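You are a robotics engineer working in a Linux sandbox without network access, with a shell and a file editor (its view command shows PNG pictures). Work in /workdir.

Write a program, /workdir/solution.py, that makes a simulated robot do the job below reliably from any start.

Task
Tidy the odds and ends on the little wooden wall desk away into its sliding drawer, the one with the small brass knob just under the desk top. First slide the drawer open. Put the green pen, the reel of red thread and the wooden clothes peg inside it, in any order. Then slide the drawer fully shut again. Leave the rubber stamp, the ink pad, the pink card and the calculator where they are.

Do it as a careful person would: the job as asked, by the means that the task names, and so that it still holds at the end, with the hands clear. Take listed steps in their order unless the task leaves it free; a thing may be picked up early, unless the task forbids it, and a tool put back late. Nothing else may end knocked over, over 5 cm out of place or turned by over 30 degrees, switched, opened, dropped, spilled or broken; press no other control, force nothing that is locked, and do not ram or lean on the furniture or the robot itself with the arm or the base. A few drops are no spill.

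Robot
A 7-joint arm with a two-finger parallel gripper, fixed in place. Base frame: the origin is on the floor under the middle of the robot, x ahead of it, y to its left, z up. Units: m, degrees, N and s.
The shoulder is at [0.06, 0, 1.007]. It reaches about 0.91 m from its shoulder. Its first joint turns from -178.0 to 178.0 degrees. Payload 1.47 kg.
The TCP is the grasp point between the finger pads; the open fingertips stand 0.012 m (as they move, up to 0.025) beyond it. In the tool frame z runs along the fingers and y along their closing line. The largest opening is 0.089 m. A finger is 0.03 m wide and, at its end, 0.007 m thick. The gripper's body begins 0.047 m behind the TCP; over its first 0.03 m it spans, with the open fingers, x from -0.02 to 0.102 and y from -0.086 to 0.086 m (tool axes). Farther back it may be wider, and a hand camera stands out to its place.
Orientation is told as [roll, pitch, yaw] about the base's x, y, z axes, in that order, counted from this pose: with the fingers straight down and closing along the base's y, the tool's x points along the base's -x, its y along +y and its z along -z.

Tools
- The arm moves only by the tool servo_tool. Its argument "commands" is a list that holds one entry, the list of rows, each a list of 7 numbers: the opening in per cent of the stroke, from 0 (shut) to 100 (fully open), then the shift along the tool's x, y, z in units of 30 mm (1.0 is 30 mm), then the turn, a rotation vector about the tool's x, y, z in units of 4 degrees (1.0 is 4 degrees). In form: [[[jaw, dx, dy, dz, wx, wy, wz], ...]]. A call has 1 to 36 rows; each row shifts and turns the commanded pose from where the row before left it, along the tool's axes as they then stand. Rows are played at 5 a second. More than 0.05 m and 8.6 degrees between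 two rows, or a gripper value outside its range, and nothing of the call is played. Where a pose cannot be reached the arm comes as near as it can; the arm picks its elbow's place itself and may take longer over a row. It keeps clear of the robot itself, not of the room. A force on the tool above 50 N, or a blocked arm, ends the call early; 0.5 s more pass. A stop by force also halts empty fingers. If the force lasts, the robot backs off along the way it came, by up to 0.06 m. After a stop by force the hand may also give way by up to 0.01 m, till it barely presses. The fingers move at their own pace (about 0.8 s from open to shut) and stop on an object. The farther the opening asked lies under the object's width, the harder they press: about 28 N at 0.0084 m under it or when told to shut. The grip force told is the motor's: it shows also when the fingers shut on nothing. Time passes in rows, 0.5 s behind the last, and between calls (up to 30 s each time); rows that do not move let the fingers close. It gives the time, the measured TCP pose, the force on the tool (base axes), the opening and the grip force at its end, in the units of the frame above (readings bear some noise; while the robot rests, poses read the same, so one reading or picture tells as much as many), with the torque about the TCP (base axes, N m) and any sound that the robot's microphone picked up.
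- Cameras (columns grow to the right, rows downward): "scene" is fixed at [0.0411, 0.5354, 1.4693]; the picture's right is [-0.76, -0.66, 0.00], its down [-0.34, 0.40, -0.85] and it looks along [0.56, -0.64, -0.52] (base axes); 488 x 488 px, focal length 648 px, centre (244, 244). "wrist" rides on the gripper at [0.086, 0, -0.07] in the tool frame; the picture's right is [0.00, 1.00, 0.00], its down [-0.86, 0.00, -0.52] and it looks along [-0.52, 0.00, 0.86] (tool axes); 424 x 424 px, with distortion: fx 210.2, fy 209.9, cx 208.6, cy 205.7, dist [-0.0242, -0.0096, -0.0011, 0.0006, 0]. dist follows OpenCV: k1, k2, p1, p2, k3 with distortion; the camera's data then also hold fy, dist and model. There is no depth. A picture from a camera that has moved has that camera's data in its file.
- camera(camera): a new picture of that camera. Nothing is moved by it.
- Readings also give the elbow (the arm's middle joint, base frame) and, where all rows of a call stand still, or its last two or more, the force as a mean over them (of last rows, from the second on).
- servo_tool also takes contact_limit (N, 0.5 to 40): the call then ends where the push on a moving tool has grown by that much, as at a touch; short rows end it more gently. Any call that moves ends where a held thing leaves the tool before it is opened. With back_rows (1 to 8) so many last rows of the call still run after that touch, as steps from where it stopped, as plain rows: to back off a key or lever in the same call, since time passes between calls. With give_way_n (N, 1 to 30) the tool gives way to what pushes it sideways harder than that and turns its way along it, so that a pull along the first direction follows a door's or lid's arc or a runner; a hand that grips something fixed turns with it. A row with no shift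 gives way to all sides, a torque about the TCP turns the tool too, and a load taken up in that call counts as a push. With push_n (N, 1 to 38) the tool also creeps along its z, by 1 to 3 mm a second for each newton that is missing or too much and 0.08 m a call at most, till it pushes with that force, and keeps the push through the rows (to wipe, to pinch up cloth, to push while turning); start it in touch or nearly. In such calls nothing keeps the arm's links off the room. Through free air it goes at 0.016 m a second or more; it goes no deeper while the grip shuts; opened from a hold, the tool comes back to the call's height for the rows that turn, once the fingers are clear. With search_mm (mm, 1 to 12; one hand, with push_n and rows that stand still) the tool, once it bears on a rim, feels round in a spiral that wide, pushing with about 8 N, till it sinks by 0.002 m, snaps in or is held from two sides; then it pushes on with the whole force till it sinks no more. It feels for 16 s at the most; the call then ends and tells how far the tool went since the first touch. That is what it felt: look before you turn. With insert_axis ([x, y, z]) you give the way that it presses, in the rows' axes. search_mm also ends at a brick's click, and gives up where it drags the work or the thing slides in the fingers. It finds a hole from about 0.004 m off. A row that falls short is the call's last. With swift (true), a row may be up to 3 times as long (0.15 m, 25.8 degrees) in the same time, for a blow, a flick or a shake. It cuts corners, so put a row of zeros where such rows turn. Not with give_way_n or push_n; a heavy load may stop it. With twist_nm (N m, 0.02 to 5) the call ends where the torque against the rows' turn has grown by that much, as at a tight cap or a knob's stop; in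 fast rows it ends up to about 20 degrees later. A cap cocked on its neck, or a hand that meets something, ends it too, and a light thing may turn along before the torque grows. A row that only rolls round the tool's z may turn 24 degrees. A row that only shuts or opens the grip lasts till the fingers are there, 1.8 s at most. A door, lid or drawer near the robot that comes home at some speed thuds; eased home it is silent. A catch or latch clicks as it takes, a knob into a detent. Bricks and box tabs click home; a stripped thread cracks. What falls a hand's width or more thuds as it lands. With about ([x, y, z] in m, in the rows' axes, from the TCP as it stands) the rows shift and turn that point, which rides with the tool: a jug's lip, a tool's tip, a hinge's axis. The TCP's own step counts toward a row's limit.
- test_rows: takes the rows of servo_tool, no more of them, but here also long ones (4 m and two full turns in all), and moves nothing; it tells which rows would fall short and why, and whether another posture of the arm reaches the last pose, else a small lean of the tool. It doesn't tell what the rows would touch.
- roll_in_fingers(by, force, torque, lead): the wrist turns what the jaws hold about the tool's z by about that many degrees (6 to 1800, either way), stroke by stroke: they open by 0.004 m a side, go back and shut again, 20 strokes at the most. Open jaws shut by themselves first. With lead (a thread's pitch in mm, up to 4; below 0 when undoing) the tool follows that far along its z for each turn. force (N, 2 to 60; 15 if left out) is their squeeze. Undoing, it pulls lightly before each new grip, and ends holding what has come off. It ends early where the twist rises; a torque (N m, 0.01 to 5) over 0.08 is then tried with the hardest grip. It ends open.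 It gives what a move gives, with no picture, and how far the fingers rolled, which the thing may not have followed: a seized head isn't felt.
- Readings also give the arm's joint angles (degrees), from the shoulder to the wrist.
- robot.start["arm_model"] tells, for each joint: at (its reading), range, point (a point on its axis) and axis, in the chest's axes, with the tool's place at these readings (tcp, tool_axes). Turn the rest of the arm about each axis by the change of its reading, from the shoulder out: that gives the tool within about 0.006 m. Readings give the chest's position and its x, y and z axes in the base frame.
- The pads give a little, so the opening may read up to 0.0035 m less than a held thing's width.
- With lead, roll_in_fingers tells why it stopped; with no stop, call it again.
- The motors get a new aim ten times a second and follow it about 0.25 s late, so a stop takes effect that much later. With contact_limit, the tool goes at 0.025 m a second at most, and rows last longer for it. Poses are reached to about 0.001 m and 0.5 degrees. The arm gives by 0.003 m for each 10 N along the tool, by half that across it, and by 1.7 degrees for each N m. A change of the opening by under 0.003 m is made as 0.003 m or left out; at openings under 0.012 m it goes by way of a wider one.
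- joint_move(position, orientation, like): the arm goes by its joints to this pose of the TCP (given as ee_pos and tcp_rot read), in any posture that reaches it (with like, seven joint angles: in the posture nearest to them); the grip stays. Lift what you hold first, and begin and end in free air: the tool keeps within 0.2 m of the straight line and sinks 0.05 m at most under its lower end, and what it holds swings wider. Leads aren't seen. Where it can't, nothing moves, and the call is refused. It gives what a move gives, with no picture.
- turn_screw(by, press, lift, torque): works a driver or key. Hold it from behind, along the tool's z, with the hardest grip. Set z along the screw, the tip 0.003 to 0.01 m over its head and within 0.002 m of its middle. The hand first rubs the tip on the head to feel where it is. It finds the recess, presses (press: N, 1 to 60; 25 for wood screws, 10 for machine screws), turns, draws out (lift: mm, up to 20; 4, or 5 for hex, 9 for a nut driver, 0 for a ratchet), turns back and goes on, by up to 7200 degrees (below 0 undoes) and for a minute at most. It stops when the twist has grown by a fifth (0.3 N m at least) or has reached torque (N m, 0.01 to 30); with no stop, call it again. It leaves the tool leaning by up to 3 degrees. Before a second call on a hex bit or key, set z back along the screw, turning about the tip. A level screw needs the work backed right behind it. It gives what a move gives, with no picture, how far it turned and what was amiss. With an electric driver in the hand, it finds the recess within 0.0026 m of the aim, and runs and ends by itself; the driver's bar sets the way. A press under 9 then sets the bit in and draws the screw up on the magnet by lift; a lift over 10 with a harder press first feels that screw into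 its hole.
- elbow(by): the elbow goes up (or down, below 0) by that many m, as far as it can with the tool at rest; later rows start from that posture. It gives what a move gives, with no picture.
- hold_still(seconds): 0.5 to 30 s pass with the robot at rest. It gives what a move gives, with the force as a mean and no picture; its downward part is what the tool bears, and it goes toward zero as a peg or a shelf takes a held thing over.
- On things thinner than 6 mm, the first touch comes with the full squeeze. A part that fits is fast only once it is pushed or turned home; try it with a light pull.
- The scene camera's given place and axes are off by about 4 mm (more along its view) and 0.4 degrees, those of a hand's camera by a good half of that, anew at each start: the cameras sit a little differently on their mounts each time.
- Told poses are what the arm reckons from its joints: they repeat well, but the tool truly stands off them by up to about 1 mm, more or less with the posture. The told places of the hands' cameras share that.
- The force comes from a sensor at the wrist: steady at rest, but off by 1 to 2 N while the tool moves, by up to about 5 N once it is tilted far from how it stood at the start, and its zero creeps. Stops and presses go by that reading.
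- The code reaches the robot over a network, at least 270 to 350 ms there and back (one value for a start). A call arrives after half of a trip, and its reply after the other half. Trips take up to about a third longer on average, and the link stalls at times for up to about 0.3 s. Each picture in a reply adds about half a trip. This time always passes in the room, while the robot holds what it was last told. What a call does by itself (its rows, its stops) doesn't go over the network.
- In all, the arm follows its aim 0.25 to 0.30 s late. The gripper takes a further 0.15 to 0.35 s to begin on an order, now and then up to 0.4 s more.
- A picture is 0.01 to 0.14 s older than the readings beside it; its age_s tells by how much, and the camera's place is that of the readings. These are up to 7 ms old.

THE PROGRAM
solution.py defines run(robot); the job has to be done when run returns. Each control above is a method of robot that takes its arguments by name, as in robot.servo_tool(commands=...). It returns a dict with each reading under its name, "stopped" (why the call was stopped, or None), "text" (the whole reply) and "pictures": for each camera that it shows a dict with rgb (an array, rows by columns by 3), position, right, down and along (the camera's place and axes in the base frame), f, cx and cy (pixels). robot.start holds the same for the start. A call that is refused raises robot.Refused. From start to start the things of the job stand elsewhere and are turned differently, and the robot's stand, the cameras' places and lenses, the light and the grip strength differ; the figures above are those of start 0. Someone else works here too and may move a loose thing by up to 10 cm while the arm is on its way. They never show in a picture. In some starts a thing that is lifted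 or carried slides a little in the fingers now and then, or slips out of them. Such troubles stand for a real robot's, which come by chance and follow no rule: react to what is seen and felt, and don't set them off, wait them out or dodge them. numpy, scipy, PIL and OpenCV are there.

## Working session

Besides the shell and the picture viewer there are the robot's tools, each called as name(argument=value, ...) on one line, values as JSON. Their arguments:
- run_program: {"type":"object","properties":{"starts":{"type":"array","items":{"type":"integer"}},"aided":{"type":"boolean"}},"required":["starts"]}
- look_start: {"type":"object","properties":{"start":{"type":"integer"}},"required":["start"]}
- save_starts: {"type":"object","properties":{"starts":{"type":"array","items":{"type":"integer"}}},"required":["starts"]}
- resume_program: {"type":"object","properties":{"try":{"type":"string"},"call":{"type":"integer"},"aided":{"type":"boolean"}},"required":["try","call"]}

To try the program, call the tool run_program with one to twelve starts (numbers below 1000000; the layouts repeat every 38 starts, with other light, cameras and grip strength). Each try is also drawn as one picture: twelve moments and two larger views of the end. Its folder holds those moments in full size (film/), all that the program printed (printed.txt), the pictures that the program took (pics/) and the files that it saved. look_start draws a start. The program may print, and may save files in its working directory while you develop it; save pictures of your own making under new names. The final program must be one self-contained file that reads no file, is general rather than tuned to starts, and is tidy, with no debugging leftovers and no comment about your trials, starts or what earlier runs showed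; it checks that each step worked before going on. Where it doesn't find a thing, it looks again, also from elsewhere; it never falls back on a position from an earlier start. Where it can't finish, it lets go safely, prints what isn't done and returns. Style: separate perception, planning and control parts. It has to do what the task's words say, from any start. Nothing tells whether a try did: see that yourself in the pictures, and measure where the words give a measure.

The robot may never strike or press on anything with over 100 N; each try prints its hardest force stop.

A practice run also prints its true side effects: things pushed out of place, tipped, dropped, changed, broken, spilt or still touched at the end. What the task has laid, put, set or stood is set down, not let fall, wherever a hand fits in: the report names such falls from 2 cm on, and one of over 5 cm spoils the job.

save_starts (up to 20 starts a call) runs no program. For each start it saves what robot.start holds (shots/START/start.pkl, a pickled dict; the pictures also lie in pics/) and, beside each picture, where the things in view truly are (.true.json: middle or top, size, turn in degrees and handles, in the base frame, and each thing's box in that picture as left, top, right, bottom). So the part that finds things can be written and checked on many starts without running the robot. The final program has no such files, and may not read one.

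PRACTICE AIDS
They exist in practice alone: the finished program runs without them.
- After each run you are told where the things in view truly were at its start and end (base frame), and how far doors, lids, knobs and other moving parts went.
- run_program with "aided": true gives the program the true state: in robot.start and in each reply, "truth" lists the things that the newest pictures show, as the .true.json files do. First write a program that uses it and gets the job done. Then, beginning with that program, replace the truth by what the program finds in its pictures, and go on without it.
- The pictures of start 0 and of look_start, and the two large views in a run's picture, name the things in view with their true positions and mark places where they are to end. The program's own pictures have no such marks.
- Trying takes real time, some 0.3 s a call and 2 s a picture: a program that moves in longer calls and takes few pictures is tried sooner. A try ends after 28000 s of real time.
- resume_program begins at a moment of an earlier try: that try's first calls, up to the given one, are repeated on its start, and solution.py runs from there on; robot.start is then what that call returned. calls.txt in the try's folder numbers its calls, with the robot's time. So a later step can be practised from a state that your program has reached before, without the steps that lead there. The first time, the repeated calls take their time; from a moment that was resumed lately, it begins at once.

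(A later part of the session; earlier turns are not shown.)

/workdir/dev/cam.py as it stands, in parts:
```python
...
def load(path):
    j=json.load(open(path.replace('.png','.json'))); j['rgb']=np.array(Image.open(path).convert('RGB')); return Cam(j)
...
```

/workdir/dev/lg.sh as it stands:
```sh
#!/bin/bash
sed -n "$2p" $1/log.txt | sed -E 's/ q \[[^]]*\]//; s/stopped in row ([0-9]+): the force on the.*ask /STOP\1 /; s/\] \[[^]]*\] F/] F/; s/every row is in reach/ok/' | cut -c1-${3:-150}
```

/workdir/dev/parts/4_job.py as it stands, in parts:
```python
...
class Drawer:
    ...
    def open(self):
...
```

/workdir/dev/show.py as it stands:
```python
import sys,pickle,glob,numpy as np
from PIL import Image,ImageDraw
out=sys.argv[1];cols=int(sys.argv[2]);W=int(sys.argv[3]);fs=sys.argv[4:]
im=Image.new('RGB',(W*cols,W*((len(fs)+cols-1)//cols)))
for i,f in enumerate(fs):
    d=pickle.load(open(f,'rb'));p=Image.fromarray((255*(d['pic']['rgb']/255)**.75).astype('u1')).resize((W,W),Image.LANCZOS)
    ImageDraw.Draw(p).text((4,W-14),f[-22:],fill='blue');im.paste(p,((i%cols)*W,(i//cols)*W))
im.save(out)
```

```bash
cd /workdir; cat dev/parts/1c_things.py dev/parts/2_plan.py
```

```text
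def morphed(plan, operation, width):
    cells = 2 * round(width / PLAN_STEP / 2) + 1
    return cv2.morphologyEx(plan, operation, cv2.getStructuringElement(cv2.MORPH_ELLIPSE, (cells, cells)))


# Tints: how well each cell of a plan fits, from 0 to 1, given its colour against the bare surface.

def green(redness, yellowness, brightness):
    return ramp(-redness, 0.18, 0.38) * ramp(yellowness, -0.08, 0.08)


def grey(redness, yellowness, brightness):
    return ramp(-redness, 0.08, 0.2) * ramp(-yellowness, 0.03, 0.13)


def cream(redness, yellowness, brightness):
    return (ramp(brightness, 0.3, 0.7) * ramp(-redness, 0.0, 0.07) * ramp(redness, -0.55, -0.42)
            * ramp(yellowness, -0.26, -0.18))


def red(redness, yellowness, brightness):
    return ramp(redness, 0.1, 0.28) * ramp(redness + yellowness, -0.18, 0.0) * ramp(-yellowness, -0.05, 0.05)


def red_or_cream(*colour):
    return np.maximum(red(*colour), cream(*colour))


def foreign(redness, yellowness, brightness):
    """Anything but the surface itself, whose shadows lose some of its colour."""
    tinge = np.hypot(redness, yellowness) - 0.17 * ramp(-brightness, -0.15, 0.0)
    return np.maximum(ramp(tinge, 0.15, 0.25), ramp(brightness, 0.6, 0.9))


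def slim_tan(redness, yellowness, brightness):
    """Pale wood is told from the dark wood right beside it, so that shadows don't matter."""
    glow = morphed(brightness + 3 * yellowness, cv2.MORPH_CLOSE, 0.008)
    return (ramp(morphed(glow, cv2.MORPH_TOPHAT, 0.028), 0.25, 0.55) * ramp(redness, -0.35, -0.22)
            * ramp(morphed(yellowness, cv2.MORPH_CLOSE, 0.008), 0.0, 0.07))


@dataclass
class Patch:
    """A part of a thing's looks: a tint at some height, over an oblong or a disc in its own axes."""
    tint: callable
    height: float
    span: tuple
    width: float
    weight: float = 1.0
    halo: float = 0.0       # how much it counts against the thing if the tint goes on around the patch
    disc: bool = False

    def kernels(self, yaw):
        """Weights over the plan, for the patch itself and for a band around it."""
        reach = int((max(np.abs(self.span)) + 0.016) / PLAN_STEP)
        cells = grid((-reach, reach + 1), (-reach, reach + 1), 1) * PLAN_STEP
        along, across = np.moveaxis(cells @ about_z(yaw)[:2, :2] - [np.mean(self.span), 0.0], -1, 0)
        if self.disc:
            outside = np.hypot(along, across) - self.width / 2
        else:
            outside = np.maximum(np.abs(along) - np.ptp(self.span) / 2, np.abs(across) - self.width / 2)
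        inner = ramp(-outside, -PLAN_STEP / 2, PLAN_STEP / 2)
        band = ramp(outside, 0.001, 0.004) * (outside < 0.012)
        return inner / inner.sum(), band / band.sum()


@dataclass
class Looks:
    """How a thing looks in one of the ways it can rest."""
    size: tuple
    yaws: list
    least_score: float
    patches: list


LOOKS = {
    "pen": [Looks(SIZES["pen"], range(0, 360, 5), 0.25, [
        Patch(green, 0.006, (-0.062, 0.025), 0.010, 0.85, halo=1.0),
        Patch(grey, 0.006, (0.027, 0.068), 0.007, 0.15)])],
    "clothes peg": [Looks(SIZES["clothes peg"], range(0, 180, 5), 0.52, [
        Patch(slim_tan, 0.007, (-0.036, 0.036), 0.014, halo=1.0),
        Patch(foreign, 0.007, (-0.038, 0.038), 0.020, 0.0, halo=0.7)])],
    "thread reel": [
        Looks(SIZES["thread reel"], [0], 0.58, [
            Patch(cream, 0.040, (-0.0145, 0.0145), 0.029, 0.6, halo=1.2, disc=True),
            Patch(red_or_cream, 0.014, (-0.012, 0.012), 0.024, 0.4, disc=True)]),
        Looks(REEL_ON_SIDE, range(0, 180, 6), 0.55, [
            Patch(red, 0.019, (-0.015, 0.015), 0.022, 0.7, halo=1.0),
            Patch(cream, 0.019, (0.017, 0.021), 0.022, 0.1),
            Patch(cream, 0.019, (-0.021, -0.017), 0.022, 0.1)])],
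}


def footprint(thing):
    """The cells of the plan that the thing covers."""
    local = np.abs((PLAN - thing.foot[:2]) @ about_z(thing.yaw)[:2, :2])
    if thing.is_round:
        return np.linalg.norm(local, axis=-1) < thing.size[0] / 2
    return (local < np.array(thing.size[:2]) / 2).all(-1)


class Surface:
    """The desk top or the drawer's floor as one view shows it, with the drawer this far out."""

    def __init__(self, view, level, out):
        self.view, self.level = copy.copy(view), level
        x, y = PLAN[..., 0], PLAN[..., 1]
        if level == TOP_Z:
            self.area = (x > TOP_FRONT) & (x < TOP_BACK) & (np.abs(y) < TOP_HALF_WIDTH)
        else:
            self.area = (x > INNER_FRONT - out) & (x < INNER_BACK - out) & (np.abs(y) < INNER_HALF_WIDTH)
            self.view.clear = view.clear.copy()
            self.view.hide(box_points(*box) for box in desk_boxes(out))
        self.seen = self.area & self.view.sees(PLAN, level)
        colours = self.view.sample(view.colour, PLAN, level)[self.seen]
        bare = colours[is_wood(colours, 0.25)]
        self.contrast = view.colour - (np.median(bare, axis=0) if len(bare) > 300 else view.colour)

    def fit(self, name, looks, near=None):
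        """The best place for these looks, and by how much its score (1 at most) beats the least."""
        allowed = self.area
        if near is not None:
            allowed = allowed & (np.linalg.norm(PLAN - near[:2], axis=-1) < NEARBY)
        window = tuple(slice(max(cells.min() - 40, 0), cells.max() + 41) for cells in np.nonzero(allowed))
        places, plans = PLAN[window], []
        for patch in looks.patches:
            height = self.level + patch.height
            seen = self.view.sees(places, height).astype(np.float32)
            colour = np.moveaxis(self.view.sample(self.contrast, places, height), -1, 0)
            plans.append((patch.tint(*np.ascontiguousarray(colour)) * seen, seen))
        best, thing = -np.inf, None
        for yaw in looks.yaws:
            scores = np.where(allowed[window], 0.0, -9.0)
            for patch, (tint, seen) in zip(looks.patches, plans):
                inner, band = patch.kernels(yaw)
                if patch.weight:
                    scores += patch.weight * cv2.filter2D(1.3 * tint - 0.3 * seen, -1, inner)
                if patch.halo:
                    scores -= patch.halo * cv2.filter2D(tint + 0.2 * (1 - seen), -1, band)
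            if scores.max() > best:
                best, cell = scores.max(), np.unravel_index(scores.argmax(), scores.shape)
                thing = Thing(name, np.append(places[cell], self.level), float(yaw), looks.size)
        return thing, best - looks.least_score

    def clutter(self, known):
        """The cells of the plan on which something lies, other than the known things."""
        odd = foreign(*np.moveaxis(self.contrast, -1, 0))
        for thing in known:
            length, width = np.add(thing.size[:2], 0.014) / 2
            outline = box_corners((-length, length), (-width, width), (0.0, thing.size[2] + 0.003))
            paint_hull(odd, self.view.project(outline @ about_z(thing.yaw).T + thing.foot), 0.0)
        inside = morphed(self.area.astype(np.uint8), cv2.MORPH_ERODE, 0.016)
        cells = (self.view.sample(odd, PLAN, self.level + 0.005) > 0.5) * inside
        return morphed(cells, cv2.MORPH_OPEN, 0.008) > 0


def find_thing(name, surfaces):
    """The thing where it shows best on these surfaces, or None."""
    fits = [surface.fit(name, looks) for surface in surfaces for looks in LOOKS[name]]
    thing, margin = max(fits, key=lambda fit: fit[1])
    return thing if margin > 0 else None


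def find_again(last, surface):
    """The thing near where it was last seen, if possible resting as it did then, or None."""
    for looks in sorted(LOOKS[last.name], key=lambda looks: looks.size != last.size):
        thing, margin = surface.fit(last.name, looks, last.foot)
        if margin > 0:
            return thing
    return None
# ======================================================================================
# Planning
# ======================================================================================

KNOB_IN_TOOL = np.array([-0.006, 0.0, 0.013])
KNOB_LEAN = 20.0            # keeps the hand's body off the edge of the desk top
KNOB_ROLL = 12.0
WEDGE_TURNS = (22.0, 28.0, 34.0, 34.0)      # for each try at pulling
WEDGE_PUSH = 0.006
WRIST_MARGIN = 18.0         # the wrist's range ends where the camera faces the shoulder
UPRIGHT_FROM = 0.085        # with the drawer this far out the hand can stand upright
OPEN_AIM, OPEN_ENOUGH = 0.192, 0.160
HOVER = 0.055
CLEAR_Z = 0.16              # the hand passes over everything at this height
AMPLE_ROOM = 0.012

# The part of the drawer that each thing should take, so that room is left for the others.
BERTHS = {"pen": (-0.015, -0.105), "clothes peg": (0.015, -0.015), "thread reel": (-0.01, 0.04)}

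# Where to look from, as (place, lean): at the whole desk, then at each surface, then more closely.
DESK_VIEWS = [((-0.13, 0.0, 0.32), 0.0), ((-0.13, 0.10, 0.28), 0.0), ((-0.13, -0.10, 0.28), 0.0)]
OVERVIEWS = {FLOOR_Z: ((-0.04, 0.0, 0.20), 0.0), TOP_Z: ((0.03, 0.0, 0.24), 12.0)}
CLOSER_VIEWS = [(FLOOR_Z, (-0.04, -0.10, 0.14), 0.0), (FLOOR_Z, (-0.04, 0.10, 0.14), 0.0),
                (TOP_Z, (0.08, 0.11, 0.21), 12.0), (TOP_Z, (0.08, -0.11, 0.21), 12.0)]


def free_side(shoulder):
    """The sense (1 or -1) in which the wrist has room to turn while the hand is at the knob."""
    return 1.0 if shoulder[1] <= 0 else -1.0


def knob_pose(out, lean, shoulder):
    """The pose that holds the knob when the drawer is this far out.

    The hand is also rolled about the knob's axis, which keeps the wrist off its end stop."""
    side = free_side(shoulder)
    axes = Rotation.from_euler("yx", [-lean, -side * KNOB_ROLL], degrees=True).as_matrix() @ FINGERS_DOWN
    pose = Pose.from_axes([-out, 0.0, 0.0] - axes @ KNOB_IN_TOOL, axes)
    return replace(pose, yaw=wrapped(pose.yaw, 180 * (side - 1)))


def wedged(pose, turn):
    """A hold on the knob, turned so that one pad lies partly behind the head and bears on it.

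    It takes a harder pull than friction alone would. The opposite turn undoes it."""
    turned = replace(pose, yaw=pose.yaw - turn)
    return turned.shifted((pose.axes - turned.axes) @ KNOB_IN_TOOL - [0.0, np.sign(turn) * WEDGE_PUSH, 0.0])


def knob_approach(pose):
    """Where the hand stands before it moves to this pose at the knob, and after it has let go."""
    return pose.shifted([-0.05, 0.0, 0.03] if pose.lean[0] > KNOB_LEAN / 2 else [0.0, 0.0, 0.06])


def knob_lookout(out, shoulder):
    return knob_pose(out, 0.0, shoulder).shifted(0.13 * UP)


def winding_pose(shoulder):
    """A place with room to wind the wrist round to the knob's pose."""
    return replace(knob_pose(0.0, 0.0, shoulder), position=[-0.07, 0.0, CLEAR_Z])


def search_pose(direction, shoulder):
    """A pose in the base frame to look for the desk from."""
    outward = about_z(direction)[:, 0]
    return Pose(shoulder + 0.42 * outward + 0.18 * UP, direction - WRIST_MARGIN, 15.0 * outward)


def view_pose(position, lean, shoulder):
    """A pose to look at the desk from, with the camera on the robot's side of the hand."""
    outward = bearing(np.subtract(position, shoulder))
    return Pose(position, min(0.0, outward - WRIST_MARGIN), [lean, 0.0, 0.0])


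def hand_points(opening):
    return np.vstack([box_points(*box) for box in hand_boxes(opening) + [CAMERA_BOX]])


def thing_points(thing):
    length, width, height = thing.size
    points = box_points((-length / 2, length / 2), (-width / 2, width / 2), (0.0, height))
    return points @ about_z(thing.yaw).T + thing.foot


class Room:
    """Free space, from obstacles given as (mask over the plan, z of their top)."""

    def __init__(self, obstacles):
        self.layers = [(cv2.distanceTransform((~mask).astype(np.uint8), cv2.DIST_L2, 5) * PLAN_STEP, top)
                       for mask, top in obstacles if mask.any()]

    def clearance(self, points):
        """The least distance from any obstacle of the points along the last axis but one."""
        cells = np.rint((points[..., :2] - PLAN[0, 0]) / PLAN_STEP).astype(int)
        rows, columns = np.moveaxis(np.clip(cells, 0, np.array(PLAN.shape[:2]) - 1), -1, 0)
        least = np.ones(points.shape[:-2])
        for distance, top in self.layers:
            gaps = np.hypot(distance[rows, columns], np.maximum(points[..., 2] - top, 0.0))
            least = np.minimum(least, gaps.min(-1))
        return least


def room_around(level, clutter, things, out):
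    """The free space over the desk top or the drawer's floor, with the drawer this far out."""
    x, y = PLAN[..., 0], PLAN[..., 1]
    obstacles = [(clutter, level + 0.022), (x > TOP_BACK, 1.0)]
    obstacles += [(footprint(thing), thing.foot[2] + thing.size[2]) for thing in things]
    if level == FLOOR_Z:
        obstacles += [(x > TOP_FRONT, TOP_Z), (x < INNER_FRONT - out, RIM_Z),
                      (np.abs(y) > INNER_HALF_WIDTH, RIM_Z)]
    return Room(obstacles)


@dataclass
class Grasp:
    pose: Pose              # with the shut fingertips just above the surface
    opening: float

    def following(self, old, new):
        """The same grasp for a thing that lies a little otherwise than was thought."""
        turn = 0.0 if new.is_round else wrapped(new.yaw - old.yaw, period=180.0)
        position = new.foot + about_z(turn) @ (self.pose.position - old.foot)
        return Grasp(Pose(position, self.pose.yaw + turn, self.pose.lean), self.opening)


def has_moved(old, new):
    """Whether the thing lies so differently that its grasp has to be planned anew."""
    turn = 0.0 if new.is_round else wrapped(new.yaw - old.yaw, period=180.0)
    return new.size != old.size or abs(turn) > 12.0 or np.linalg.norm(new.foot - old.foot) > 0.011


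def tip_corners(pose, opening):
    """The outer corners of the fingertips, counted from the TCP."""
    half = opening / 2 + 0.007
    return box_corners((-0.015, 0.015), (-half, half), [tip_reach(opening)]) @ pose.axes.T


def tip_depth(pose, opening):
    """How far the lowest corner of the fingertips lies under the TCP."""
    return -tip_corners(pose, opening)[:, 2].min()


def grasp_pose(thing, yaw, lean, offset):
    pose = Pose(np.zeros(3), yaw, lean)
    along = about_z(thing.yaw)[:, 0]
    aim = thing.foot + offset * along + UP * min(thing.size[2] / 2, 0.012)
    height = thing.foot[2] + tip_depth(pose, thing.size[1]) + 0.001
    fingers = pose.axes[:, 2]
    return replace(pose, position=aim + fingers * (height - aim[2]) / fingers[2])


def best_grasp(thing, room, shoulder, lean):
    """The roomiest grasp across the thing, with the hand leaning away from the shoulder."""
    outward = bearing(thing.foot - shoulder)
    leaning = about_z(outward)[:, 0] * lean
    yaws = np.arange(0.0, 360.0, 15.0) if thing.is_round else thing.yaw + np.array([0.0, 180.0])
    play = max(thing.size[0] / 2 - 0.025, 0.0) * 0.6
    rated = []
    for spare in (0.030, 0.020, 0.012):
        opening = thing.size[1] + spare
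        points = hand_points(opening)
        for yaw, offset in itertools.product(yaws, np.unique(np.linspace(-play, play, 7))):
            yaw = wrapped(yaw, outward - 180)
            pose = grasp_pose(thing, yaw, leaning, offset)
            clearance = min(room.clearance(points @ pose.axes.T + pose.backed_off(distance).position)
                            for distance in (0.0, 0.03))
            strain = abs(yaw + 90) / 90 + 3 * (abs(yaw - outward + 180) > 180 - WRIST_MARGIN)
            slope = abs(pose.axes[2, 1])
            merit = min(clearance, 0.008) + 0.15 * spare - 0.1 * abs(offset) - 0.0006 * strain - 0.02 * slope
            rated.append((merit, Grasp(pose, opening)))
    return max(rated, key=lambda pair: pair[0])[1]


def grasp_approach(pose, shoulder):
    """Poses that bring the hand over the tallest things and down to hover over a grasp."""
    inward = -about_z(bearing(pose.position - shoulder))[:, 0]
    return [pose.backed_off(2 * HOVER).shifted(0.025 * inward), pose.backed_off(HOVER)]


def release_opening(thing):
    return thing.size[1] + 0.012


def set_down_options(thing, hold, room, out):
    """Poses that stand the held thing on a free part of the drawer's floor; the best comes first.

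    hold is the hand's pose at the moment when the thing stood where thing says."""
    shape = np.vstack([hand_points(release_opening(thing)) @ hold.axes.T + hold.position,
                       thing_points(thing)]) - thing.foot
    spots = box_corners(np.arange(INNER_FRONT - out + 0.03, TOP_FRONT - 0.03, 0.005),
                        np.arange(-INNER_HALF_WIDTH, INNER_HALF_WIDTH, 0.005), [FLOOR_Z])
    berth = np.array(BERTHS[thing.name]) + [(INNER_FRONT - out + TOP_FRONT) / 2, 0.0]
    detour = np.linalg.norm(spots[:, :2] - berth, axis=1)
    rated = []
    for yaw in (-90.0, -75.0, -105.0, -55.0, -125.0, -270.0):
        turn = about_z(yaw - hold.yaw)
        clearance = room.clearance(spots[:, None] + shape @ turn.T)
        merit = np.minimum(clearance, AMPLE_ROOM) - 0.03 * detour - 3e-5 * abs(yaw + 90)
        best = merit.argmax()
        pose = Pose(spots[best] + turn @ (hold.position - thing.foot), yaw, turn @ hold.lean)
        rated.append((merit[best], pose))
    return [pose for _, pose in sorted(rated, key=lambda pair: -pair[0])]


def carry_route(thing, hold, goal, room):
    """Poses that take the held thing off the desk, as low as is safe, to just above the goal."""
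    shape = (np.vstack([hand_points(thing.size[1]) @ hold.axes.T + hold.position, thing_points(thing)])
             - hold.position) @ hold.axes
    for lift in np.arange(0.018, 0.08, 0.008):
        height = hold.position[2] + lift + TOP_Z - thing.foot[2]
        lifted = replace(hold, position=[*hold.position[:2], height])
        corner = replace(goal, position=[goal.position[0], np.clip(hold.position[1], -0.12, 0.12), height])
        over = replace(goal, position=[*goal.position[:2], height])
        passed = [a.towards(b, part) for a, b in ((lifted, corner), (corner, over))
                  for part in np.linspace(0.0, 1.0, 16)]
        if min(room.clearance(shape @ pose.axes.T + pose.position) for pose in passed) > AMPLE_ROOM:
            break
    return [lifted, corner, over]


def as_carried(thing, hold, pose):
    """Where the thing is once the hand has gone from its hold on it to this pose."""
    turn = pose.yaw - hold.yaw
    return replace(thing, foot=pose.position + about_z(turn) @ (thing.foot - hold.position), yaw=thing.yaw + turn)
```

```bash
cd /workdir; cat dev/parts/3_ctrl.py; cat dev/logwrap.py dev/devtail.py dev/exp_drop.py; wc -l runs/017_start56/log.txt; cat runs/017_start56/printed.txt
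```

```text
# ======================================================================================
# Control
# ======================================================================================

BRISK, STEADY, SLOW, CREEP = 0.030, 0.015, 0.005, 0.001     # shift per row
GIVE = np.array([0.00015, 0.00015, 0.0003])                 # m per N along the tool's axes
MAX_ROWS = 36


class Arm:
    """Moves the hand between poses given in the current frame."""

    def __init__(self, robot):
        self.robot = robot
        self.reading = robot.start
        self.frame = Frame(np.zeros(3), 0.0)
        self.jaw = STROKE
        self.base_shoulder = np.add(robot.start["chest position"], robot.start["arm_model"]["point"][1])

    @property
    def shoulder(self):
        return self.frame.from_base(self.base_shoulder)

    @property
    def base_axes(self):
        return Rotation.from_euler("xyz", self.reading["tcp_rot"], degrees=True).as_matrix() @ FINGERS_DOWN

    @property
    def pose(self):
        """The tool's pose; its yaw also tells which way round the wrist is wound."""
        pose = Pose.from_axes(self.frame.from_base(self.reading["ee_pos"]),
                              about_z(-self.frame.yaw) @ self.base_axes)
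        pose.yaw = wrapped(pose.yaw, self.outward(pose) - 180 - self.reading["joint angles"][6])
        return pose

    @property
    def opening(self):
        return self.reading["opening"]

    @property
    def force(self):
        return np.array(self.reading["contact_force"]) @ about_z(self.frame.yaw)

    @property
    def is_twisted(self):
        """Whether the elbow has wandered so far to a side that joints may run out of range."""
        return abs(self.reading["joint angles"][2]) > 45

    def holds(self, width=None):
        """Whether the shut fingers have something between them (of that width)."""
        return self.opening > 0.004 and (width is None or abs(self.opening - width) < 0.006)

    def outward(self, pose):
        return bearing(pose.position - self.shoulder)

    def rows(self, poses, step, turn):
        rows, last = [], self.pose
        for goal in poses:
            angle = abs(goal.yaw - last.yaw) + np.linalg.norm(goal.lean - last.lean)
            count = int(np.ceil(max(np.linalg.norm(goal.position - last.position) / step, angle / turn, 1)))
            chain = [last.towards(goal, i / count) for i in range(count + 1)]
            for a, b in zip(chain, chain[1:]):
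                shift = a.axes.T @ (b.position - a.position) / 0.030
                spin = Rotation.from_matrix(a.axes.T @ b.axes).as_rotvec(degrees=True) / 4.0
                rows.append([100 * self.jaw / STROKE, *shift.tolist(), *spin.tolist()])
            last = goal
        return rows

    def can_reach(self, *poses):
        rows = self.rows(poses, 0.25, 45.0)
        return "every row is in reach" in self.robot.test_rows(commands=[rows])["text"]

    def move(self, *poses, step=BRISK, turn=8.0, guard=None):
        """Go through the poses. Tells whether the move ran to its end without being stopped."""
        rows = self.rows(poses, step, turn)
        options = {} if guard is None else {"contact_limit": guard}
        for first in range(0, len(rows), MAX_ROWS):
            self.reading = self.robot.servo_tool(commands=[rows[first:first + MAX_ROWS]], **options)
            if self.reading["stopped"]:
                return False
        return True

    def is_at(self, pose, within=0.005):
        now = self.pose
        return (np.linalg.norm(now.position - pose.position) < within
                and Rotation.from_matrix(now.axes.T @ pose.axes).magnitude() < np.radians(4))

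    def shift(self, by, **options):
        return self.move(self.pose.shifted(by), **options)

    def rise(self):
        pose = self.pose
        if pose.position[2] < CLEAR_Z - 0.005:
            self.move(replace(pose, position=[*pose.position[:2], CLEAR_Z]))

    def swing_to(self, pose):
        """Go to a pose in free air with the wrist as it is, and only then turn it."""
        now = self.pose
        self.move(replace(pose, yaw=now.yaw + wrapped(self.outward(pose) - self.outward(now))))
        self.straighten(pose)

    def grip(self, opening):
        self.jaw = opening
        self.reading = self.robot.servo_tool(commands=[[[100 * opening / STROKE] + [0.0] * 6]])

    def relief(self):
        """The shift that takes the load off the hand."""
        axes = self.pose.axes
        return axes @ (GIVE * (self.force @ axes))

    def straighten(self, pose):
        """Take the pose with the elbow up and the wrist within its range."""
        like = [wrapped(self.outward(pose) + self.frame.yaw), 0.0, 0.0, 100.0, 0.0, 80.0,
                float(np.clip(self.outward(pose) - 180 - pose.yaw, -170, 170))]
        axes = about_z(self.frame.yaw) @ pose.axes @ FINGERS_DOWN
        try:
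            self.reading = self.robot.joint_move(
                position=self.frame.to_base(pose.position).tolist(), like=like,
                orientation=Rotation.from_matrix(axes).as_euler("xyz", degrees=True).tolist())
        except self.robot.Refused:
            self.move(pose)

    def look(self, camera="wrist"):
        return self.view(self.robot.camera(camera=camera)["pictures"][camera], camera)

    def view(self, picture, camera):
        view = View(picture)
        if camera == "wrist":
            view.hide([box_points(*box) @ self.base_axes.T + self.reading["ee_pos"]
                       for box in hand_boxes(self.opening)])
        return view

import pickle, sys as _sys
class Logged:
    def __init__(s, robot):
        s.r=robot; s.start=robot.start; s.Refused=robot.Refused; s.last=robot.start; s.n=0; s.truth=robot.start.get('truth'); s.f=open('log.txt','w')
    def note(s,*a): print(*a,file=s.f,flush=True)
    def __getattr__(s,name):
        def call(**k):
            who='/'.join(_sys._getframe(i).f_code.co_name for i in (4,3,2) if _depth()>i+1)
            s.n+=1
            try: l=getattr(s.r,name)(**k)
            except s.Refused as e:
                s.note(s.n,who,name,'REFUSED',e); raise
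            if l.get('truth'): s.truth=l['truth']
            if name=='camera':
                pickle.dump(dict(pic=l['pictures'][k['camera']],cam=k['camera'],truth=l.get('truth'),who=who,reading={a:b for a,b in s.last.items() if a not in('pictures','truth','arm_model')}),open(f'c{s.n:03d}.pkl','wb'))
                s.note(s.n,who,'camera',k['camera'])
            elif name=='test_rows': s.note(s.n,who,'test',l['text'][:150])
            else:
                s.last=l
                known=('pictures','text','truth','chest position','chest axes','clock','ee_pos','tcp_rot','contact_force','moment','opening','gripper_force','joint angles','elbow','stopped',"joints allow a turn about the tool's z of",'mean force')
                s.note(s.n,who,l['clock'],'p',l['ee_pos'],l['tcp_rot'],'F',l['contact_force'],'M',round(float(np.linalg.norm(l['moment'])),2),'o',l['opening'],'g',l['gripper_force'],'q',[round(q) for q in l['joint angles']],(l['stopped'] or '')[:70],{a:b for a,b in l.items() if a not in known and not a.startswith('stopped')} or '')
            return l
        return call
def _depth():
    f=_sys._getframe(); n=0
    while f: n+=1; f=f.f_back
    return n-1


_run = run
_fit = Surface.fit
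def run(robot):
    robot = Logged(robot)
    def fit(self, name, looks, near=None):
        t, m = _fit(self, name, looks, near)
        if m > -0.12: robot.note('      fit', name, 'top' if self.level > 0 else 'floor', np.round(t.foot[:2] * 1000), t.yaw, t.size[2], 'margin %.2f' % m)
        return t, m
    Surface.fit = fit
    _run(robot)
_fit = Surface.fit
def true_things(robot, arm):
    T = {}
    for t in robot.truth:
        if 'size' in t and 'centre' in t:
            c = arm.frame.from_base(t['centre'])
            T.setdefault(t['name'], []).append((Thing(t['name'], np.array([c[0], c[1], TOP_Z]), t['yaw'] - arm.frame.yaw, tuple(t['size'])), c, t.get('tilt')))
    return T

def relocate(robot, arm, tidier, name, rng):
    tidier.survey()
    T = true_things(robot, arm)
    others = [v[0][0] for k, v in T.items() if k != name and v[0][1][2] > 0.05]
    room = Room([(footprint(t), TOP_Z + max(t.size[2], 0.012)) for t in others])
    thing = tidier.pick_up(tidier.things[name])
    if not thing: print('prelude pick failed', name); return
    hold = arm.pose
    shape = hand_points(thing.size[1] + 0.006) @ hold.axes.T + hold.position - thing.foot
    body = thing_points(thing) - thing.foot
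    for i in range(3000):
        d = about_z(rng.uniform(0, 360))[:, 0] * rng.uniform(0.05, 0.1); a = rng.uniform(-45, 45)
        R = about_z(a); f = thing.foot + d
        b = body @ R.T + f
        if b[:, 0].min() < TOP_FRONT + 0.002 or np.abs(b[:, 1]).max() > TOP_HALF_WIDTH - 0.002: continue
        c = min(room.clearance(shape @ R.T + f), room.clearance(b))
        if c < 0.003: continue
        tight = c < 0.009 or b[:, 0].min() < TOP_FRONT + 0.01 or np.abs(b[:, 1]).max() > TOP_HALF_WIDTH - 0.02
        if not tight and rng.random() < 0.9: continue
        goal = Pose(f + R @ (hold.position - thing.foot), hold.yaw + a, R @ hold.lean)
        if arm.can_reach(goal.shifted(0.05 * UP), goal): break
    else: goal = hold
    arm.move(hold.shifted(0.05 * UP), goal.shifted(0.05 * UP), step=STEADY)
    tidier.lower(goal)
    arm.grip(arm.opening + 0.006); arm.move(arm.pose.backed_off(0.05), step=SLOW); arm.rise()

def report(robot, arm, word):
    T = true_things(robot, arm)
    print(word, '; '.join(f"{n[-4:]} {np.round(T[n][0][1] * 1000).astype(int).tolist()} {T[n][0][0].yaw:.0f}/{T[n][0][2]}" if n in T else n + ' unseen' for n in SIZES))

def start_job(robot):
    def fit(self, name, looks, near=None):
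        t, m = _fit(self, name, looks, near)
        if m > -0.12: robot.note('      fit', name, 'top' if self.level > 0 else 'floor', np.round(t.foot[:2] * 1000), t.yaw, t.size[2], 'margin %.2f' % m)
        return t, m
    Surface.fit = fit
    rng = np.random.default_rng(int(np.asarray(robot.start['pictures']['wrist']['rgb'], np.int64).sum()) + SALT)
    arm = Arm(robot); drawer = Drawer(arm); tidier = Tidier(arm, drawer)
    find_desk(arm); drawer.feel_home(); drawer.open()
    return rng, arm, drawer, tidier

SALT = 1
def run(robot):
    robot = Logged(robot)
    rng, arm, drawer, tidier = start_job(robot)
    carry = tidier.carry_in; done = set()
    def bad_carry(thing):
        if thing.name in done: return carry(thing)
        done.add(thing.name)
        hold = arm.pose
        goal = set_down_options(thing, hold, tidier.room(FLOOR_Z, thing), drawer.out)[0]
        route = [hold] + carry_route(thing, hold, goal, tidier.room(TOP_Z, thing))
        over_desk = rng.random() < 0.6
        stop = route[1].towards(route[2], rng.uniform(0, 0.25) if over_desk else rng.uniform(0.25, 0.9))
        if thing.is_round:
            stop = replace(stop, lean=stop.lean + stop.axes[:, 0] * [1, 1, 0] * rng.choice([-1, 1]) * 38, yaw=stop.yaw).shifted(0.005 * UP)
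            if not arm.can_reach(stop): stop = replace(stop, lean=2 * route[1].lean - stop.lean)
        arm.move(route[1], stop, step=STEADY)
        arm.grip(arm.opening + 0.012); arm.move(arm.pose.shifted(0.03 * UP)); arm.grip(0.0)
        del tidier.things[thing.name]
        tidier.let_go(); arm.rise()
        tidier.look_at(FLOOR_Z, *OVERVIEWS[FLOOR_Z]); report(robot, arm, 'dropped ' + thing.name[-4:])
    tidier.carry_in = bad_carry
    tidier.tidy()
    tidier.look_at(FLOOR_Z, *OVERVIEWS[FLOOR_Z]); report(robot, arm, 'after')
    print('left', tidier.left_out, 'shut', drawer.shut())
266 runs/017_start56/log.txt
dropped pen pen [-22, -116, -26] -89/54;  peg [65, 99, 73] -0/0; reel [65, 19, 88] -0/0
dropped  peg pen [-22, -116, -26] -89/54;  peg [42, 98, 73] -15/0; reel [65, 19, 88] -0/0
dropped reel pen [-22, -116, -26] -89/54;  peg [70, 49, 73] -19/0; reel [-7, 41, -15] -13/90
after pen [-22, -116, -26] -89/54;  peg [70, 49, 73] -19/0; reel [-7, 41, -15] -13/90
left ['clothes peg'] shut True
```

```bash
cd /workdir; dev/lg.sh runs/017_start56 '75,240' 170
```

```text
65 tidy/bad_carry/move 134.0 p [0.6464, 0.2709, 0.9045] F [0.2, 0.0, 0.1] M 0.03 o 0.0124 g 27.5  
66 tidy/bad_carry/grip 135.7 p [0.6465, 0.271, 0.9049] F [0.3, 0.5, 0.3] M 0.09 o 0.0239 g 0.0  
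67 tidy/bad_carry/move 137.0 p [0.6458, 0.2713, 0.9346] F [0.3, 0.2, -0.1] M 0.06 o 0.0239 g 0.0  
68 tidy/bad_carry/grip 138.7 p [0.6458, 0.2712, 0.9344] F [-0.1, 0.3, 0.0] M 0.04 o 0.0 g 21.3  
69 bad_carry/let_go/move 140.6 p [0.6461, 0.2713, 0.9842] F [0.2, -0.4, -0.1] M 0.08 o 0.0 g 21.2  
70 bad_carry/look_at/move 142.6 p [0.5652, 0.1704, 0.9925] F [0.2, 0.2, -0.5] M 0.04 o 0.0888 g 0.1  
71 bad_carry/look_at/look camera wrist
72 survey/look_at/move 144.3 p [0.5665, 0.17, 0.9923] F [0.4, 0.5, -0.1] M 0.09 o 0.0888 g 0.0  
73 survey/look_at/look camera wrist
74 survey/look_at/move 146.4 p [0.6353, 0.1705, 1.0321] F [0.1, -0.1, -0.3] M 0.02 o 0.0888 g 0.0  
75 survey/look_at/look camera wrist
      fit pen floor [ -26. -118.] 270.0 0.01 margin 0.52
      fit clothes peg top [38. 98.] 165.0 0.01 margin 0.33
      fit thread reel top [62. 20.] 0.0 0.04 margin 0.23
76 pick_up/reachable_grasp/can_reach test ok
77 tidy/pick_up/move 153.0 p [0.6433, 0.2691, 0.9387] F [0.1, 0.6, -0.1] M 0.08 o 0.0428 g 0.1  
78 pick_up/look_for/look camera wrist
      fit clothes peg top [42. 98.] 165.0 0.01 margin 0.39
79 tidy/pick_up/move 156.6 p [0.6461, 0.2693, 0.8919] F [-0.2, 0.4, -0.5] M 0.06 o 0.0428 g 0.1  
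80 pick_up/touch_down/move 159.5 p [0.6464, 0.2691, 0.8855] F [-0.4, 0.2, 0.3] M 0.04 o 0.0428 g 0.5 STOP10 
81 pick_up/look_for/look camera wrist
82 close_on/shift/move 161.4 p [0.6464, 0.269, 0.888] F [0.4, -0.1, 0.2] M 0.05 o 0.0428 g 0.1  
83 pick_up/close_on/grip 163.1 p [0.6464, 0.2691, 0.8878] F [0.3, 0.2, 0.1] M 0.05 o 0.0 g 21.7  
84 pick_up/close_on/grip 165.1 p [0.6464, 0.269, 0.8878] F [0.4, 0.4, 0.0] M 0.07 o 0.0428 g 0.2  
85 tidy/pick_up/move 167.2 p [0.6467, 0.2688, 0.9379] F [0.4, 0.1, -0.1] M 0.06 o 0.0428 g 0.0  
86 pick_up/reachable_grasp/can_reach test ok
87 tidy/pick_up/move 169.8 p [0.6465, 0.2687, 0.9382] F [0.2, 0.0, 0.1] M 0.02 o 0.0428 g 0.0  
88 pick_up/look_for/look camera wrist
89 tidy/rise/move 171.7 p [0.6469, 0.2683, 0.9526] F [0.3, 0.3, -0.1] M 0.08 o 0.0428 g 0.2  
90 survey/look_at/move 173.7 p [0.5654, 0.1708, 0.9924] F [0.1, 0.3, 0.2] M 0.04 o 0.0888 g 0.0  
91 survey/look_at/look camera wrist
92 survey/look_at/move 175.9 p [0.6364, 0.171, 1.0324] F [0.4, 0.4, 0.3] M 0.07 o 0.0888 g 0.0  
93 survey/look_at/look camera wrist
      fit pen floor [ -26. -118.] 270.0 0.01 margin 0.57
      fit clothes peg top [62. 54.] 170.0 0.01 margin -0.08
94 survey/look_at/move 180.8 p [0.5657, 0.0696, 0.932] F [0.0, 0.4, -0.1] M 0.05 o 0.0888 g 0.0  
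95 survey/look_at/look camera wrist
96 survey/look_at/move 184.1 p [0.5648, 0.271, 0.932] F [0.7, 0.4, -0.2] M 0.13 o 0.0888 g 0.1  
97 survey/look_at/look camera wrist
98 survey/look_at/move 186.9 p [0.6848, 0.2803, 1.0018] F [-0.1, -0.4, -0.6] M 0.07 o 0.0888 g 0.1  
99 survey/look_at/look camera wrist
      fit clothes peg top [68. 48.] 160.0 0.01 margin 0.40
      fit thread reel top [62. 20.] 0.0 0.04 margin 0.22
      fit thread reel top [62. 16.] 0.0 0.04 margin 0.19
100 pick_up/reachable_grasp/can_reach test ok
101 tidy/pick_up/move 192.9 p [0.6737, 0.2193, 0.9384] F [0.1, -0.2, -0.2] M 0.05 o 0.0433 g 0.1  
102 pick_up/look_for/look camera wrist
      fit clothes peg top [70. 50.] 160.0 0.01 margin 0.30
103 tidy/pick_up/move 195.7 p [0.6753, 0.2209, 0.9238] F [0.4, 0.3, 0.8] M 0.09 o 0.0433 g 0.1 stopped in row 5: the force on the tool changed by as much as was aske 
104 pick_up/look_for/look camera wrist
      fit clothes peg top [66. 52.] 160.0 0.01 margin 0.30
105 tidy/pick_up/move 197.9 p [0.6743, 0.2207, 0.9382] F [0.6, 0.2, -0.4] M 0.09 o 0.0433 g 0.1  
106 pick_up/reachable_grasp/can_reach test ok
107 tidy/pick_up/move 200.4 p [0.6721, 0.2231, 0.9387] F [0.2, 0.2, -0.6] M 0.04 o 0.0433 g 0.1  
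108 pick_up/look_for/look camera wrist
      fit clothes peg top [68. 50.] 160.0 0.01 margin 0.34
109 tidy/pick_up/move 203.2 p [0.6728, 0.2218, 0.9238] F [0.1, 0.3, 0.2] M 0.07 o 0.0433 g 0.2 stopped in row 6: the force on the tool changed by as much as was aske 
110 pick_up/look_for/look camera wrist
      fit clothes peg top [66. 52.] 160.0 0.01 margin 0.35
111 tidy/pick_up/move 205.3 p [0.6736, 0.2201, 0.9378] F [0.2, 0.0, -0.8] M 0.02 o 0.0433 g 0.1  
112 pick_up/reachable_grasp/can_reach test ok
113 tidy/pick_up/move 207.8 p [0.6709, 0.2229, 0.9388] F [0.5, 0.3, -0.5] M 0.08 o 0.0433 g 0.1  
114 pick_up/look_for/look camera wrist
      fit clothes peg top [68. 50.] 160.0 0.01 margin 0.32
115 tidy/pick_up/move 210.6 p [0.6735, 0.2209, 0.9237] F [0.0, 0.1, 0.4] M 0.02 o 0.0433 g 0.1 stopped in row 6: the force on the tool changed by as much as was aske 
116 pick_up/look_for/look camera wrist
      fit clothes peg top [70. 50.] 160.0 0.01 margin 0.28
117 tidy/pick_up/move 212.7 p [0.6732, 0.221, 0.9384] F [0.3, 0.3, -0.3] M 0.06 o 0.0433 g 0.0  
118 pick_up/reachable_grasp/can_reach test ok
119 tidy/pick_up/move 215.1 p [0.6753, 0.2212, 0.939] F [0.5, 0.1, -0.3] M 0.07 o 0.0433 g 0.0  
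120 pick_up/look_for/look camera wrist
      fit clothes peg top [68. 50.] 160.0 0.01 margin 0.28
121 tidy/pick_up/move 217.9 p [0.6733, 0.2216, 0.9235] F [0.2, 0.0, 0.1] M 0.06 o 0.0433 g 0.3 stopped in row 6: the force on the tool changed by as much as was aske 
122 pick_up/look_for/look camera wrist
      fit clothes peg top [66. 52.] 160.0 0.01 margin 0.34
123 tidy/pick_up/move 220.0 p [0.6729, 0.2206, 0.9382] F [0.1, 0.2, -0.4] M 0.04 o 0.0433 g 0.1  
124 tidy/rise/move 221.2 p [0.6724, 0.2204, 0.9523] F [0.4, 0.3, -0.8] M 0.08 o 0.0433 g 0.0  
125 survey/look_at/move 223.3 p [0.5663, 0.1696, 0.9918] F [0.0, -0.1, -0.4] M 0.03 o 0.0888 g 0.0  
126 survey/look_at/look camera wrist
127 survey/look_at/move 225.5 p [0.6358, 0.171, 1.0322] F [0.0, 0.2, -0.8] M 0.03 o 0.0888 g 0.1  
128 survey/look_at/look camera wrist
      fit pen floor [ -26. -116.] 270.0 0.01 margin 0.57
129 survey/look_at/move 230.3 p [0.5664, 0.0702, 0.9321] F [0.3, -0.2, -0.1] M 0.05 o 0.0888 g 0.2  
130 survey/look_at/look camera wrist
131 survey/look_at/move 233.7 p [0.5658, 0.2706, 0.9313] F [-0.3, 0.8, -0.1] M 0.11 o 0.0888 g 0.0  
132 survey/look_at/look camera wrist
133 survey/look_at/move 236.6 p [0.6851, 0.281, 1.002] F [0.4, 0.3, -0.8] M 0.05 o 0.0888 g 0.0  
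134 survey/look_at/look camera wrist
      fit clothes peg top [68. 48.] 160.0 0.01 margin 0.39
      fit thread reel top [64. 20.] 0.0 0.04 margin 0.24
      fit thread reel top [64. 18.] 0.0 0.04 margin 0.24
135 pick_up/reachable_grasp/can_reach test ok
136 tidy/pick_up/move 242.7 p [0.6741, 0.2185, 0.9385] F [0.1, 0.2, 0.0] M 0.03 o 0.0424 g 0.0  
137 pick_up/look_for/look camera wrist
      fit clothes peg top [70. 50.] 160.0 0.01 margin 0.35
138 tidy/pick_up/move 245.3 p [0.6742, 0.2214, 0.9241] F [0.0, 0.0, 0.6] M 0.05 o 0.0424 g 0.2 stopped in row 5: the force on the tool changed by as much as was aske 
139 pick_up/look_for/look camera wrist
      fit clothes peg top [66. 52.] 160.0 0.01 margin 0.32
140 tidy/pick_up/move 247.4 p [0.6753, 0.2213, 0.9372] F [0.3, 0.3, -0.7] M 0.06 o 0.0424 g 0.1  
141 pick_up/reachable_grasp/can_reach test ok
142 tidy/pick_up/move 250.1 p [0.6719, 0.2226, 0.9396] F [-0.1, 0.1, -0.1] M 0.03 o 0.0424 g 0.2  
143 pick_up/look_for/look camera wrist
      fit clothes peg top [70. 50.] 160.0 0.01 margin 0.35
144 tidy/pick_up/move 253.1 p [0.6754, 0.2213, 0.9238] F [-0.4, 0.2, 0.4] M 0.07 o 0.0424 g 0.1 stopped in row 7: the force on the tool changed by as much as was aske 
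145 pick_up/look_for/look camera wrist
      fit clothes peg top [66. 52.] 160.0 0.01 margin 0.30
146 tidy/pick_up/move 255.2 p [0.6742, 0.2208, 0.9386] F [-0.2, 0.5, -0.3] M 0.07 o 0.0424 g 0.0  
147 pick_up/reachable_grasp/can_reach test ok
148 tidy/pick_up/move 257.7 p [0.6717, 0.2229, 0.9387] F [0.3, 0.2, -0.1] M 0.06 o 0.0424 g 0.0  
149 pick_up/look_for/look camera wrist
      fit clothes peg top [68. 50.] 160.0 0.01 margin 0.28
150 tidy/pick_up/move 260.5 p [0.6734, 0.2208, 0.924] F [0.1, 0.2, -0.2] M 0.06 o 0.0424 g 0.0 stopped in row 6: the force on the tool changed by as much as was aske 
151 pick_up/look_for/look camera wrist
      fit clothes peg top [66. 52.] 160.0 0.01 margin 0.24
152 tidy/pick_up/move 262.5 p [0.673, 0.221, 0.938] F [0.0, 1.0, -0.3] M 0.15 o 0.0424 g 0.1  
153 pick_up/reachable_grasp/can_reach test ok
154 tidy/pick_up/move 265.1 p [0.6711, 0.2229, 0.9382] F [-0.6, 0.3, -0.5] M 0.11 o 0.0424 g 0.1  
155 pick_up/look_for/look camera wrist
      fit clothes peg top [70. 50.] 160.0 0.01 margin 0.25
156 tidy/pick_up/move 267.8 p [0.6749, 0.2214, 0.9241] F [-0.5, -0.3, 0.6] M 0.04 o 0.0424 g 0.2 stopped in row 5: the force on the tool changed by as much as was aske 
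157 pick_up/look_for/look camera wrist
      fit clothes peg top [70. 50.] 160.0 0.01 margin 0.28
158 tidy/pick_up/move 269.9 p [0.6753, 0.2204, 0.9386] F [0.4, 0.5, -0.2] M 0.09 o 0.0424 g 0.1  
159 tidy/rise/move 271.0 p [0.6751, 0.2205, 0.9512] F [-0.3, 0.3, -0.5] M 0.06 o 0.0424 g 0.1  
160 survey/look_at/move 273.1 p [0.5661, 0.1707, 0.9928] F [-0.3, 0.3, 0.3] M 0.06 o 0.0888 g 0.0  
161 survey/look_at/look camera wrist
162 survey/look_at/move 275.3 p [0.6358, 0.1702, 1.0317] F [0.2, 0.1, -0.2] M 0.03 o 0.0888 g 0.0  
163 survey/look_at/look camera wrist
      fit pen floor [ -26. -116.] 270.0 0.01 margin 0.57
164 survey/look_at/move 280.2 p [0.5659, 0.0707, 0.9321] F [0.2, 0.1, -0.1] M 0.04 o 0.0888 g 0.0  
165 survey/look_at/look camera wrist
166 survey/look_at/move 283.7 p [0.5644, 0.2701, 0.9312] F [-0.1, -0.2, -0.5] M 0.04 o 0.0888 g 0.0  
167 survey/look_at/look camera wrist
168 survey/look_at/move 286.6 p [0.6852, 0.2802, 1.0019] F [-0.1, -0.3, -0.1] M 0.06 o 0.0888 g 0.1  
169 survey/look_at/look camera wrist
      fit clothes peg top [68. 48.] 160.0 0.01 margin 0.38
      fit thread reel top [64. 22.] 0.0 0.04 margin 0.25
      fit thread reel top [64. 18.] 0.0 0.04 margin 0.22
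170 pick_up/reachable_grasp/can_reach test ok
171 tidy/pick_up/move 294.7 p [0.6703, 0.1934, 0.9394] F [0.0, -0.1, -0.5] M 0.02 o 0.0588 g 0.1  
172 pick_up/look_for/look camera wrist
      fit thread reel top [66. 24.] 0.0 0.04 margin 0.27
173 tidy/pick_up/move 298.3 p [0.6708, 0.1945, 0.8904] F [0.0, 0.2, -0.4] M 0.04 o 0.0588 g 0.0  
174 pick_up/touch_down/move 301.7 p [0.6714, 0.1943, 0.8815] F [-0.5, 0.3, 0.7] M 0.09 o 0.0588 g 0.1 STOP13 
175 pick_up/look_for/look camera wrist
      fit thread reel top [66. 20.] 0.0 0.04 margin 0.33
176 close_on/shift/move 303.4 p [0.6704, 0.1948, 0.8856] F [0.0, 0.4, -0.3] M 0.06 o 0.0588 g 0.1  
177 pick_up/close_on/grip 305.1 p [0.6705, 0.1947, 0.8855] F [-0.1, 0.4, -0.5] M 0.06 o 0.0288 g 27.8  
178 tidy/bad_carry/can_reach test ok
179 tidy/bad_carry/move 310.8 p [0.5935, 0.1931, 0.9171] F [-0.5, -0.2, -0.5] M 0.06 o 0.0288 g 27.8  
180 tidy/bad_carry/grip 312.4 p [0.5928, 0.1939, 0.9173] F [-0.2, 0.0, -0.3] M 0.03 o 0.0403 g 0.2  {'heard': 'thud'}
181 tidy/bad_carry/move 313.4 p [0.5935, 0.1939, 0.9468] F [0.4, -0.2, 0.5] M 0.11 o 0.0403 g 0.2  
182 tidy/bad_carry/grip 315.4 p [0.5935, 0.1939, 0.947] F [0.1, 0.1, 0.1] M 0.02 o 0.0 g 19.6  
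183 bad_carry/let_go/move 317.3 p [0.5967, 0.2242, 0.9862] F [-0.5, 0.1, -0.5] M 0.08 o 0.0 g 19.5  
184 bad_carry/look_at/move 321.7 p [0.5657, 0.1705, 0.9922] F [-0.2, 0.1, -0.1] M 0.02 o 0.0888 g 0.0  
185 bad_carry/look_at/look camera wrist
186 survey/look_at/move 323.4 p [0.5659, 0.17, 0.992] F [-0.2, 0.1, 0.0] M 0.03 o 0.0888 g 0.0  
187 survey/look_at/look camera wrist
188 survey/look_at/move 325.5 p [0.636, 0.17, 1.0312] F [-0.2, -0.3, -1.0] M 0.08 o 0.0888 g 0.1  
189 survey/look_at/look camera wrist
      fit pen floor [ -24. -118.] 270.0 0.01 margin 0.58
      fit clothes peg top [66. 48.] 160.0 0.01 margin 0.36
      fit thread reel floor [-14.  42.] 90.0 0.029 margin 0.03
190 run/look_at/move 330.7 p [0.5648, 0.1709, 0.9928] F [0.1, 0.1, -0.2] M 0.03 o 0.0888 g 0.1  
191 run/look_at/look camera wrist
192 run/shut/move 333.1 p [0.5364, 0.169, 0.952] F [-0.4, 0.2, -0.4] M 0.07 o 0.046 g 0.0  
```

```bash
cd /workdir; cat dev/ds.py; cat dev/exp_scatter.py | tail -20; python3 - <<'E'
import pickle,glob
d=pickle.load(open('runs/017_start56/c075.pkl','rb'))
for t in d['truth']: print(t)
E
```

```text
import pickle,glob,os,sys,json
import numpy as np
from PIL import Image,ImageDraw
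def build(*parts):
    g={'__name__':'sol'}
    import types
    m=types.ModuleType('sol'); sys.modules['sol']=m
    exec(compile(''.join(open('/workdir/dev/parts/'+p).read()+'\n\n' for p in parts),'sol','exec'),m.__dict__)
    return m
def true_frame(S,s):
    from data import start
    st,k,yaw=start(s)
    return S.Frame(k+S.about_z(yaw)[:,0]*0.003,yaw)
def mkview(S,d):
    v=S.View(d['pic']); r=d['reading']
    if d['cam']=='wrist':
        A=S.Rotation.from_euler('xyz',r['tcp_rot'],degrees=True).as_matrix()@S.FINGERS_DOWN
        v.hide([S.box_points(*b)@A.T+r['ee_pos'] for b in S.hand_boxes(r['opening'])])
    return v
def shots(S,pat='/workdir/runs/00[56]*'):
    for r in sorted(glob.glob(pat)):
        s=int(r.split('start')[1]); F=true_frame(S,s); last={}; out=0
        for f in sorted(glob.glob(r+'/c*.pkl')):
            d=pickle.load(open(f,'rb'))
            if d['cam']!='wrist': continue
            v=mkview(S,d); T={}
            for t in d['truth'] or []:
                if t['name'] in S.SIZES: T[t['name']]=dict(c=F.from_base(t['centre']),yaw=t['yaw']-F.yaw,tilt=t.get('tilt'))
                if 'drawer' in t['name'] and 'handles' in t: out=-F.from_base(t['handles'][0])[0]-0.003
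            yield dict(name=f.split('runs/')[1][:-4],start=s,frame=F,base=v,view=v.within(F),T=T,out=out,tcp=F.from_base(d['reading']['ee_pos']),d=d)
        t, m = _fit(self, name, looks, near)
        if m > -0.12: robot.note('      fit', name, 'top' if self.level > 0 else 'floor', np.round(t.foot[:2] * 1000), t.yaw, t.size[2], 'margin %.2f' % m)
        return t, m
    Surface.fit = fit
    rng = np.random.default_rng(int(np.asarray(robot.start['pictures']['wrist']['rgb'], np.int64).sum()) + SALT)
    arm = Arm(robot); drawer = Drawer(arm); tidier = Tidier(arm, drawer)
    find_desk(arm); drawer.feel_home(); drawer.open()
    return rng, arm, drawer, tidier

SALT = 1
def run(robot):
    robot = Logged(robot)
    rng, arm, drawer, tidier = start_job(robot)
    for name in SIZES: relocate(robot, arm, tidier, name, rng)
    robot.note('=== TIDY'); n = robot.n
    tidier.things = {}
    tidier.look_at(TOP_Z, *OVERVIEWS[TOP_Z]); report(robot, arm, 'before')
    tidier.tidy()
    tidier.look_at(FLOOR_Z, *OVERVIEWS[FLOOR_Z]); report(robot, arm, 'after')
    print('left', tidier.left_out, 'calls', n, robot.n - n)
{'name': 'order desk drawer', 'centre': [0.535, 0.17, 0.782], 'handles': [[0.416, 0.17, 0.795]], 'moves': 'slides', 'axis': [-1.0, 0.0, 0.0], 'now': 0.1881, 'shut_open': [0.0, 0.203]}
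{'name': 'pen', 'centre': [0.584, 0.054, 0.766], 'size': [0.142, 0.012, 0.01], 'yaw': -89.0, 'tilt': 54, 'foot_top_z': [0.758, 0.774]}
{'name': 'order desk drawer', 'top': [0.559, 0.17, 0.762], 'size': [0.187, 0.404], 'yaw': 0.0}
{'name': 'thread reel', 'centre': [0.67, 0.19, 0.88], 'size': [0.029, 0.029, 0.04], 'yaw': 0.0, 'tilt': 0, 'foot_top_z': [0.86, 0.9]}
{'name': 'clothes peg', 'centre': [0.647, 0.269, 0.865], 'size': [0.072, 0.012, 0.01], 'yaw': -15.0, 'tilt': 0, 'foot_top_z': [0.86, 0.87]}
{'name': 'index card', 'centre': [0.785, 0.125, 0.867], 'size': [0.127, 0.076, 0.002], 'yaw': 90.0, 'tilt': 3, 'foot_top_z': [0.862, 0.871]}
{'name': 'ink pad', 'centre': [0.83, 0.24, 0.868], 'size': [0.11, 0.144, 0.016], 'yaw': -90.0, 'tilt': 0, 'foot_top_z': [0.86, 0.876]}
{'name': 'white candle', 'centre': [0.569, 0.245, 0.771], 'size': [0.095, 0.018, 0.018], 'yaw': 0.0, 'tilt': 9, 'foot_top_z': [0.761, 0.781]}
{'name': 'white candle', 'centre': [0.57, 0.274, 0.771], 'size': [0.095, 0.018, 0.018], 'yaw': 2.0, 'tilt': 9, 'foot_top_z': [0.761, 0.781]}
{'name': 'calculator', 'centre': [0.81, 0.01, 0.87], 'size': [0.1, 0.145, 0.02], 'yaw': -84.0, 'tilt': 0, 'foot_top_z': [0.86, 0.88]}
{'name': 'white candle', 'centre': [0.57, 0.297, 0.771], 'size': [0.095, 0.018, 0.018], 'yaw': 0.0, 'tilt': 9, 'foot_top_z': [0.761, 0.781]}
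{'name': 'white candle', 'centre': [0.57, 0.326, 0.771], 'size': [0.095, 0.018, 0.018], 'yaw': 0.0, 'tilt': 9, 'foot_top_z': [0.761, 0.781]}
{'name': 'rubber stamp', 'centre': [0.84, 0.36, 0.899], 'size': [0.062, 0.032, 0.078], 'yaw': -90.0, 'tilt': 0, 'foot_top_z': [0.86, 0.938], 'handles': [[0.84, 0.36, 0.921]]}
{'name': 'white candle', 'centre': [0.571, 0.349, 0.771], 'size': [0.095, 0.018, 0.018], 'yaw': 0.0, 'tilt': 9, 'foot_top_z': [0.761, 0.781]}
```

```bash
cd /workdir; python3 dev/show.py /tmp/a.png 3 420 runs/017_start56/c075.pkl runs/017_start56/c081.pkl runs/017_start56/c099.pkl
```

```text
(no output)
```

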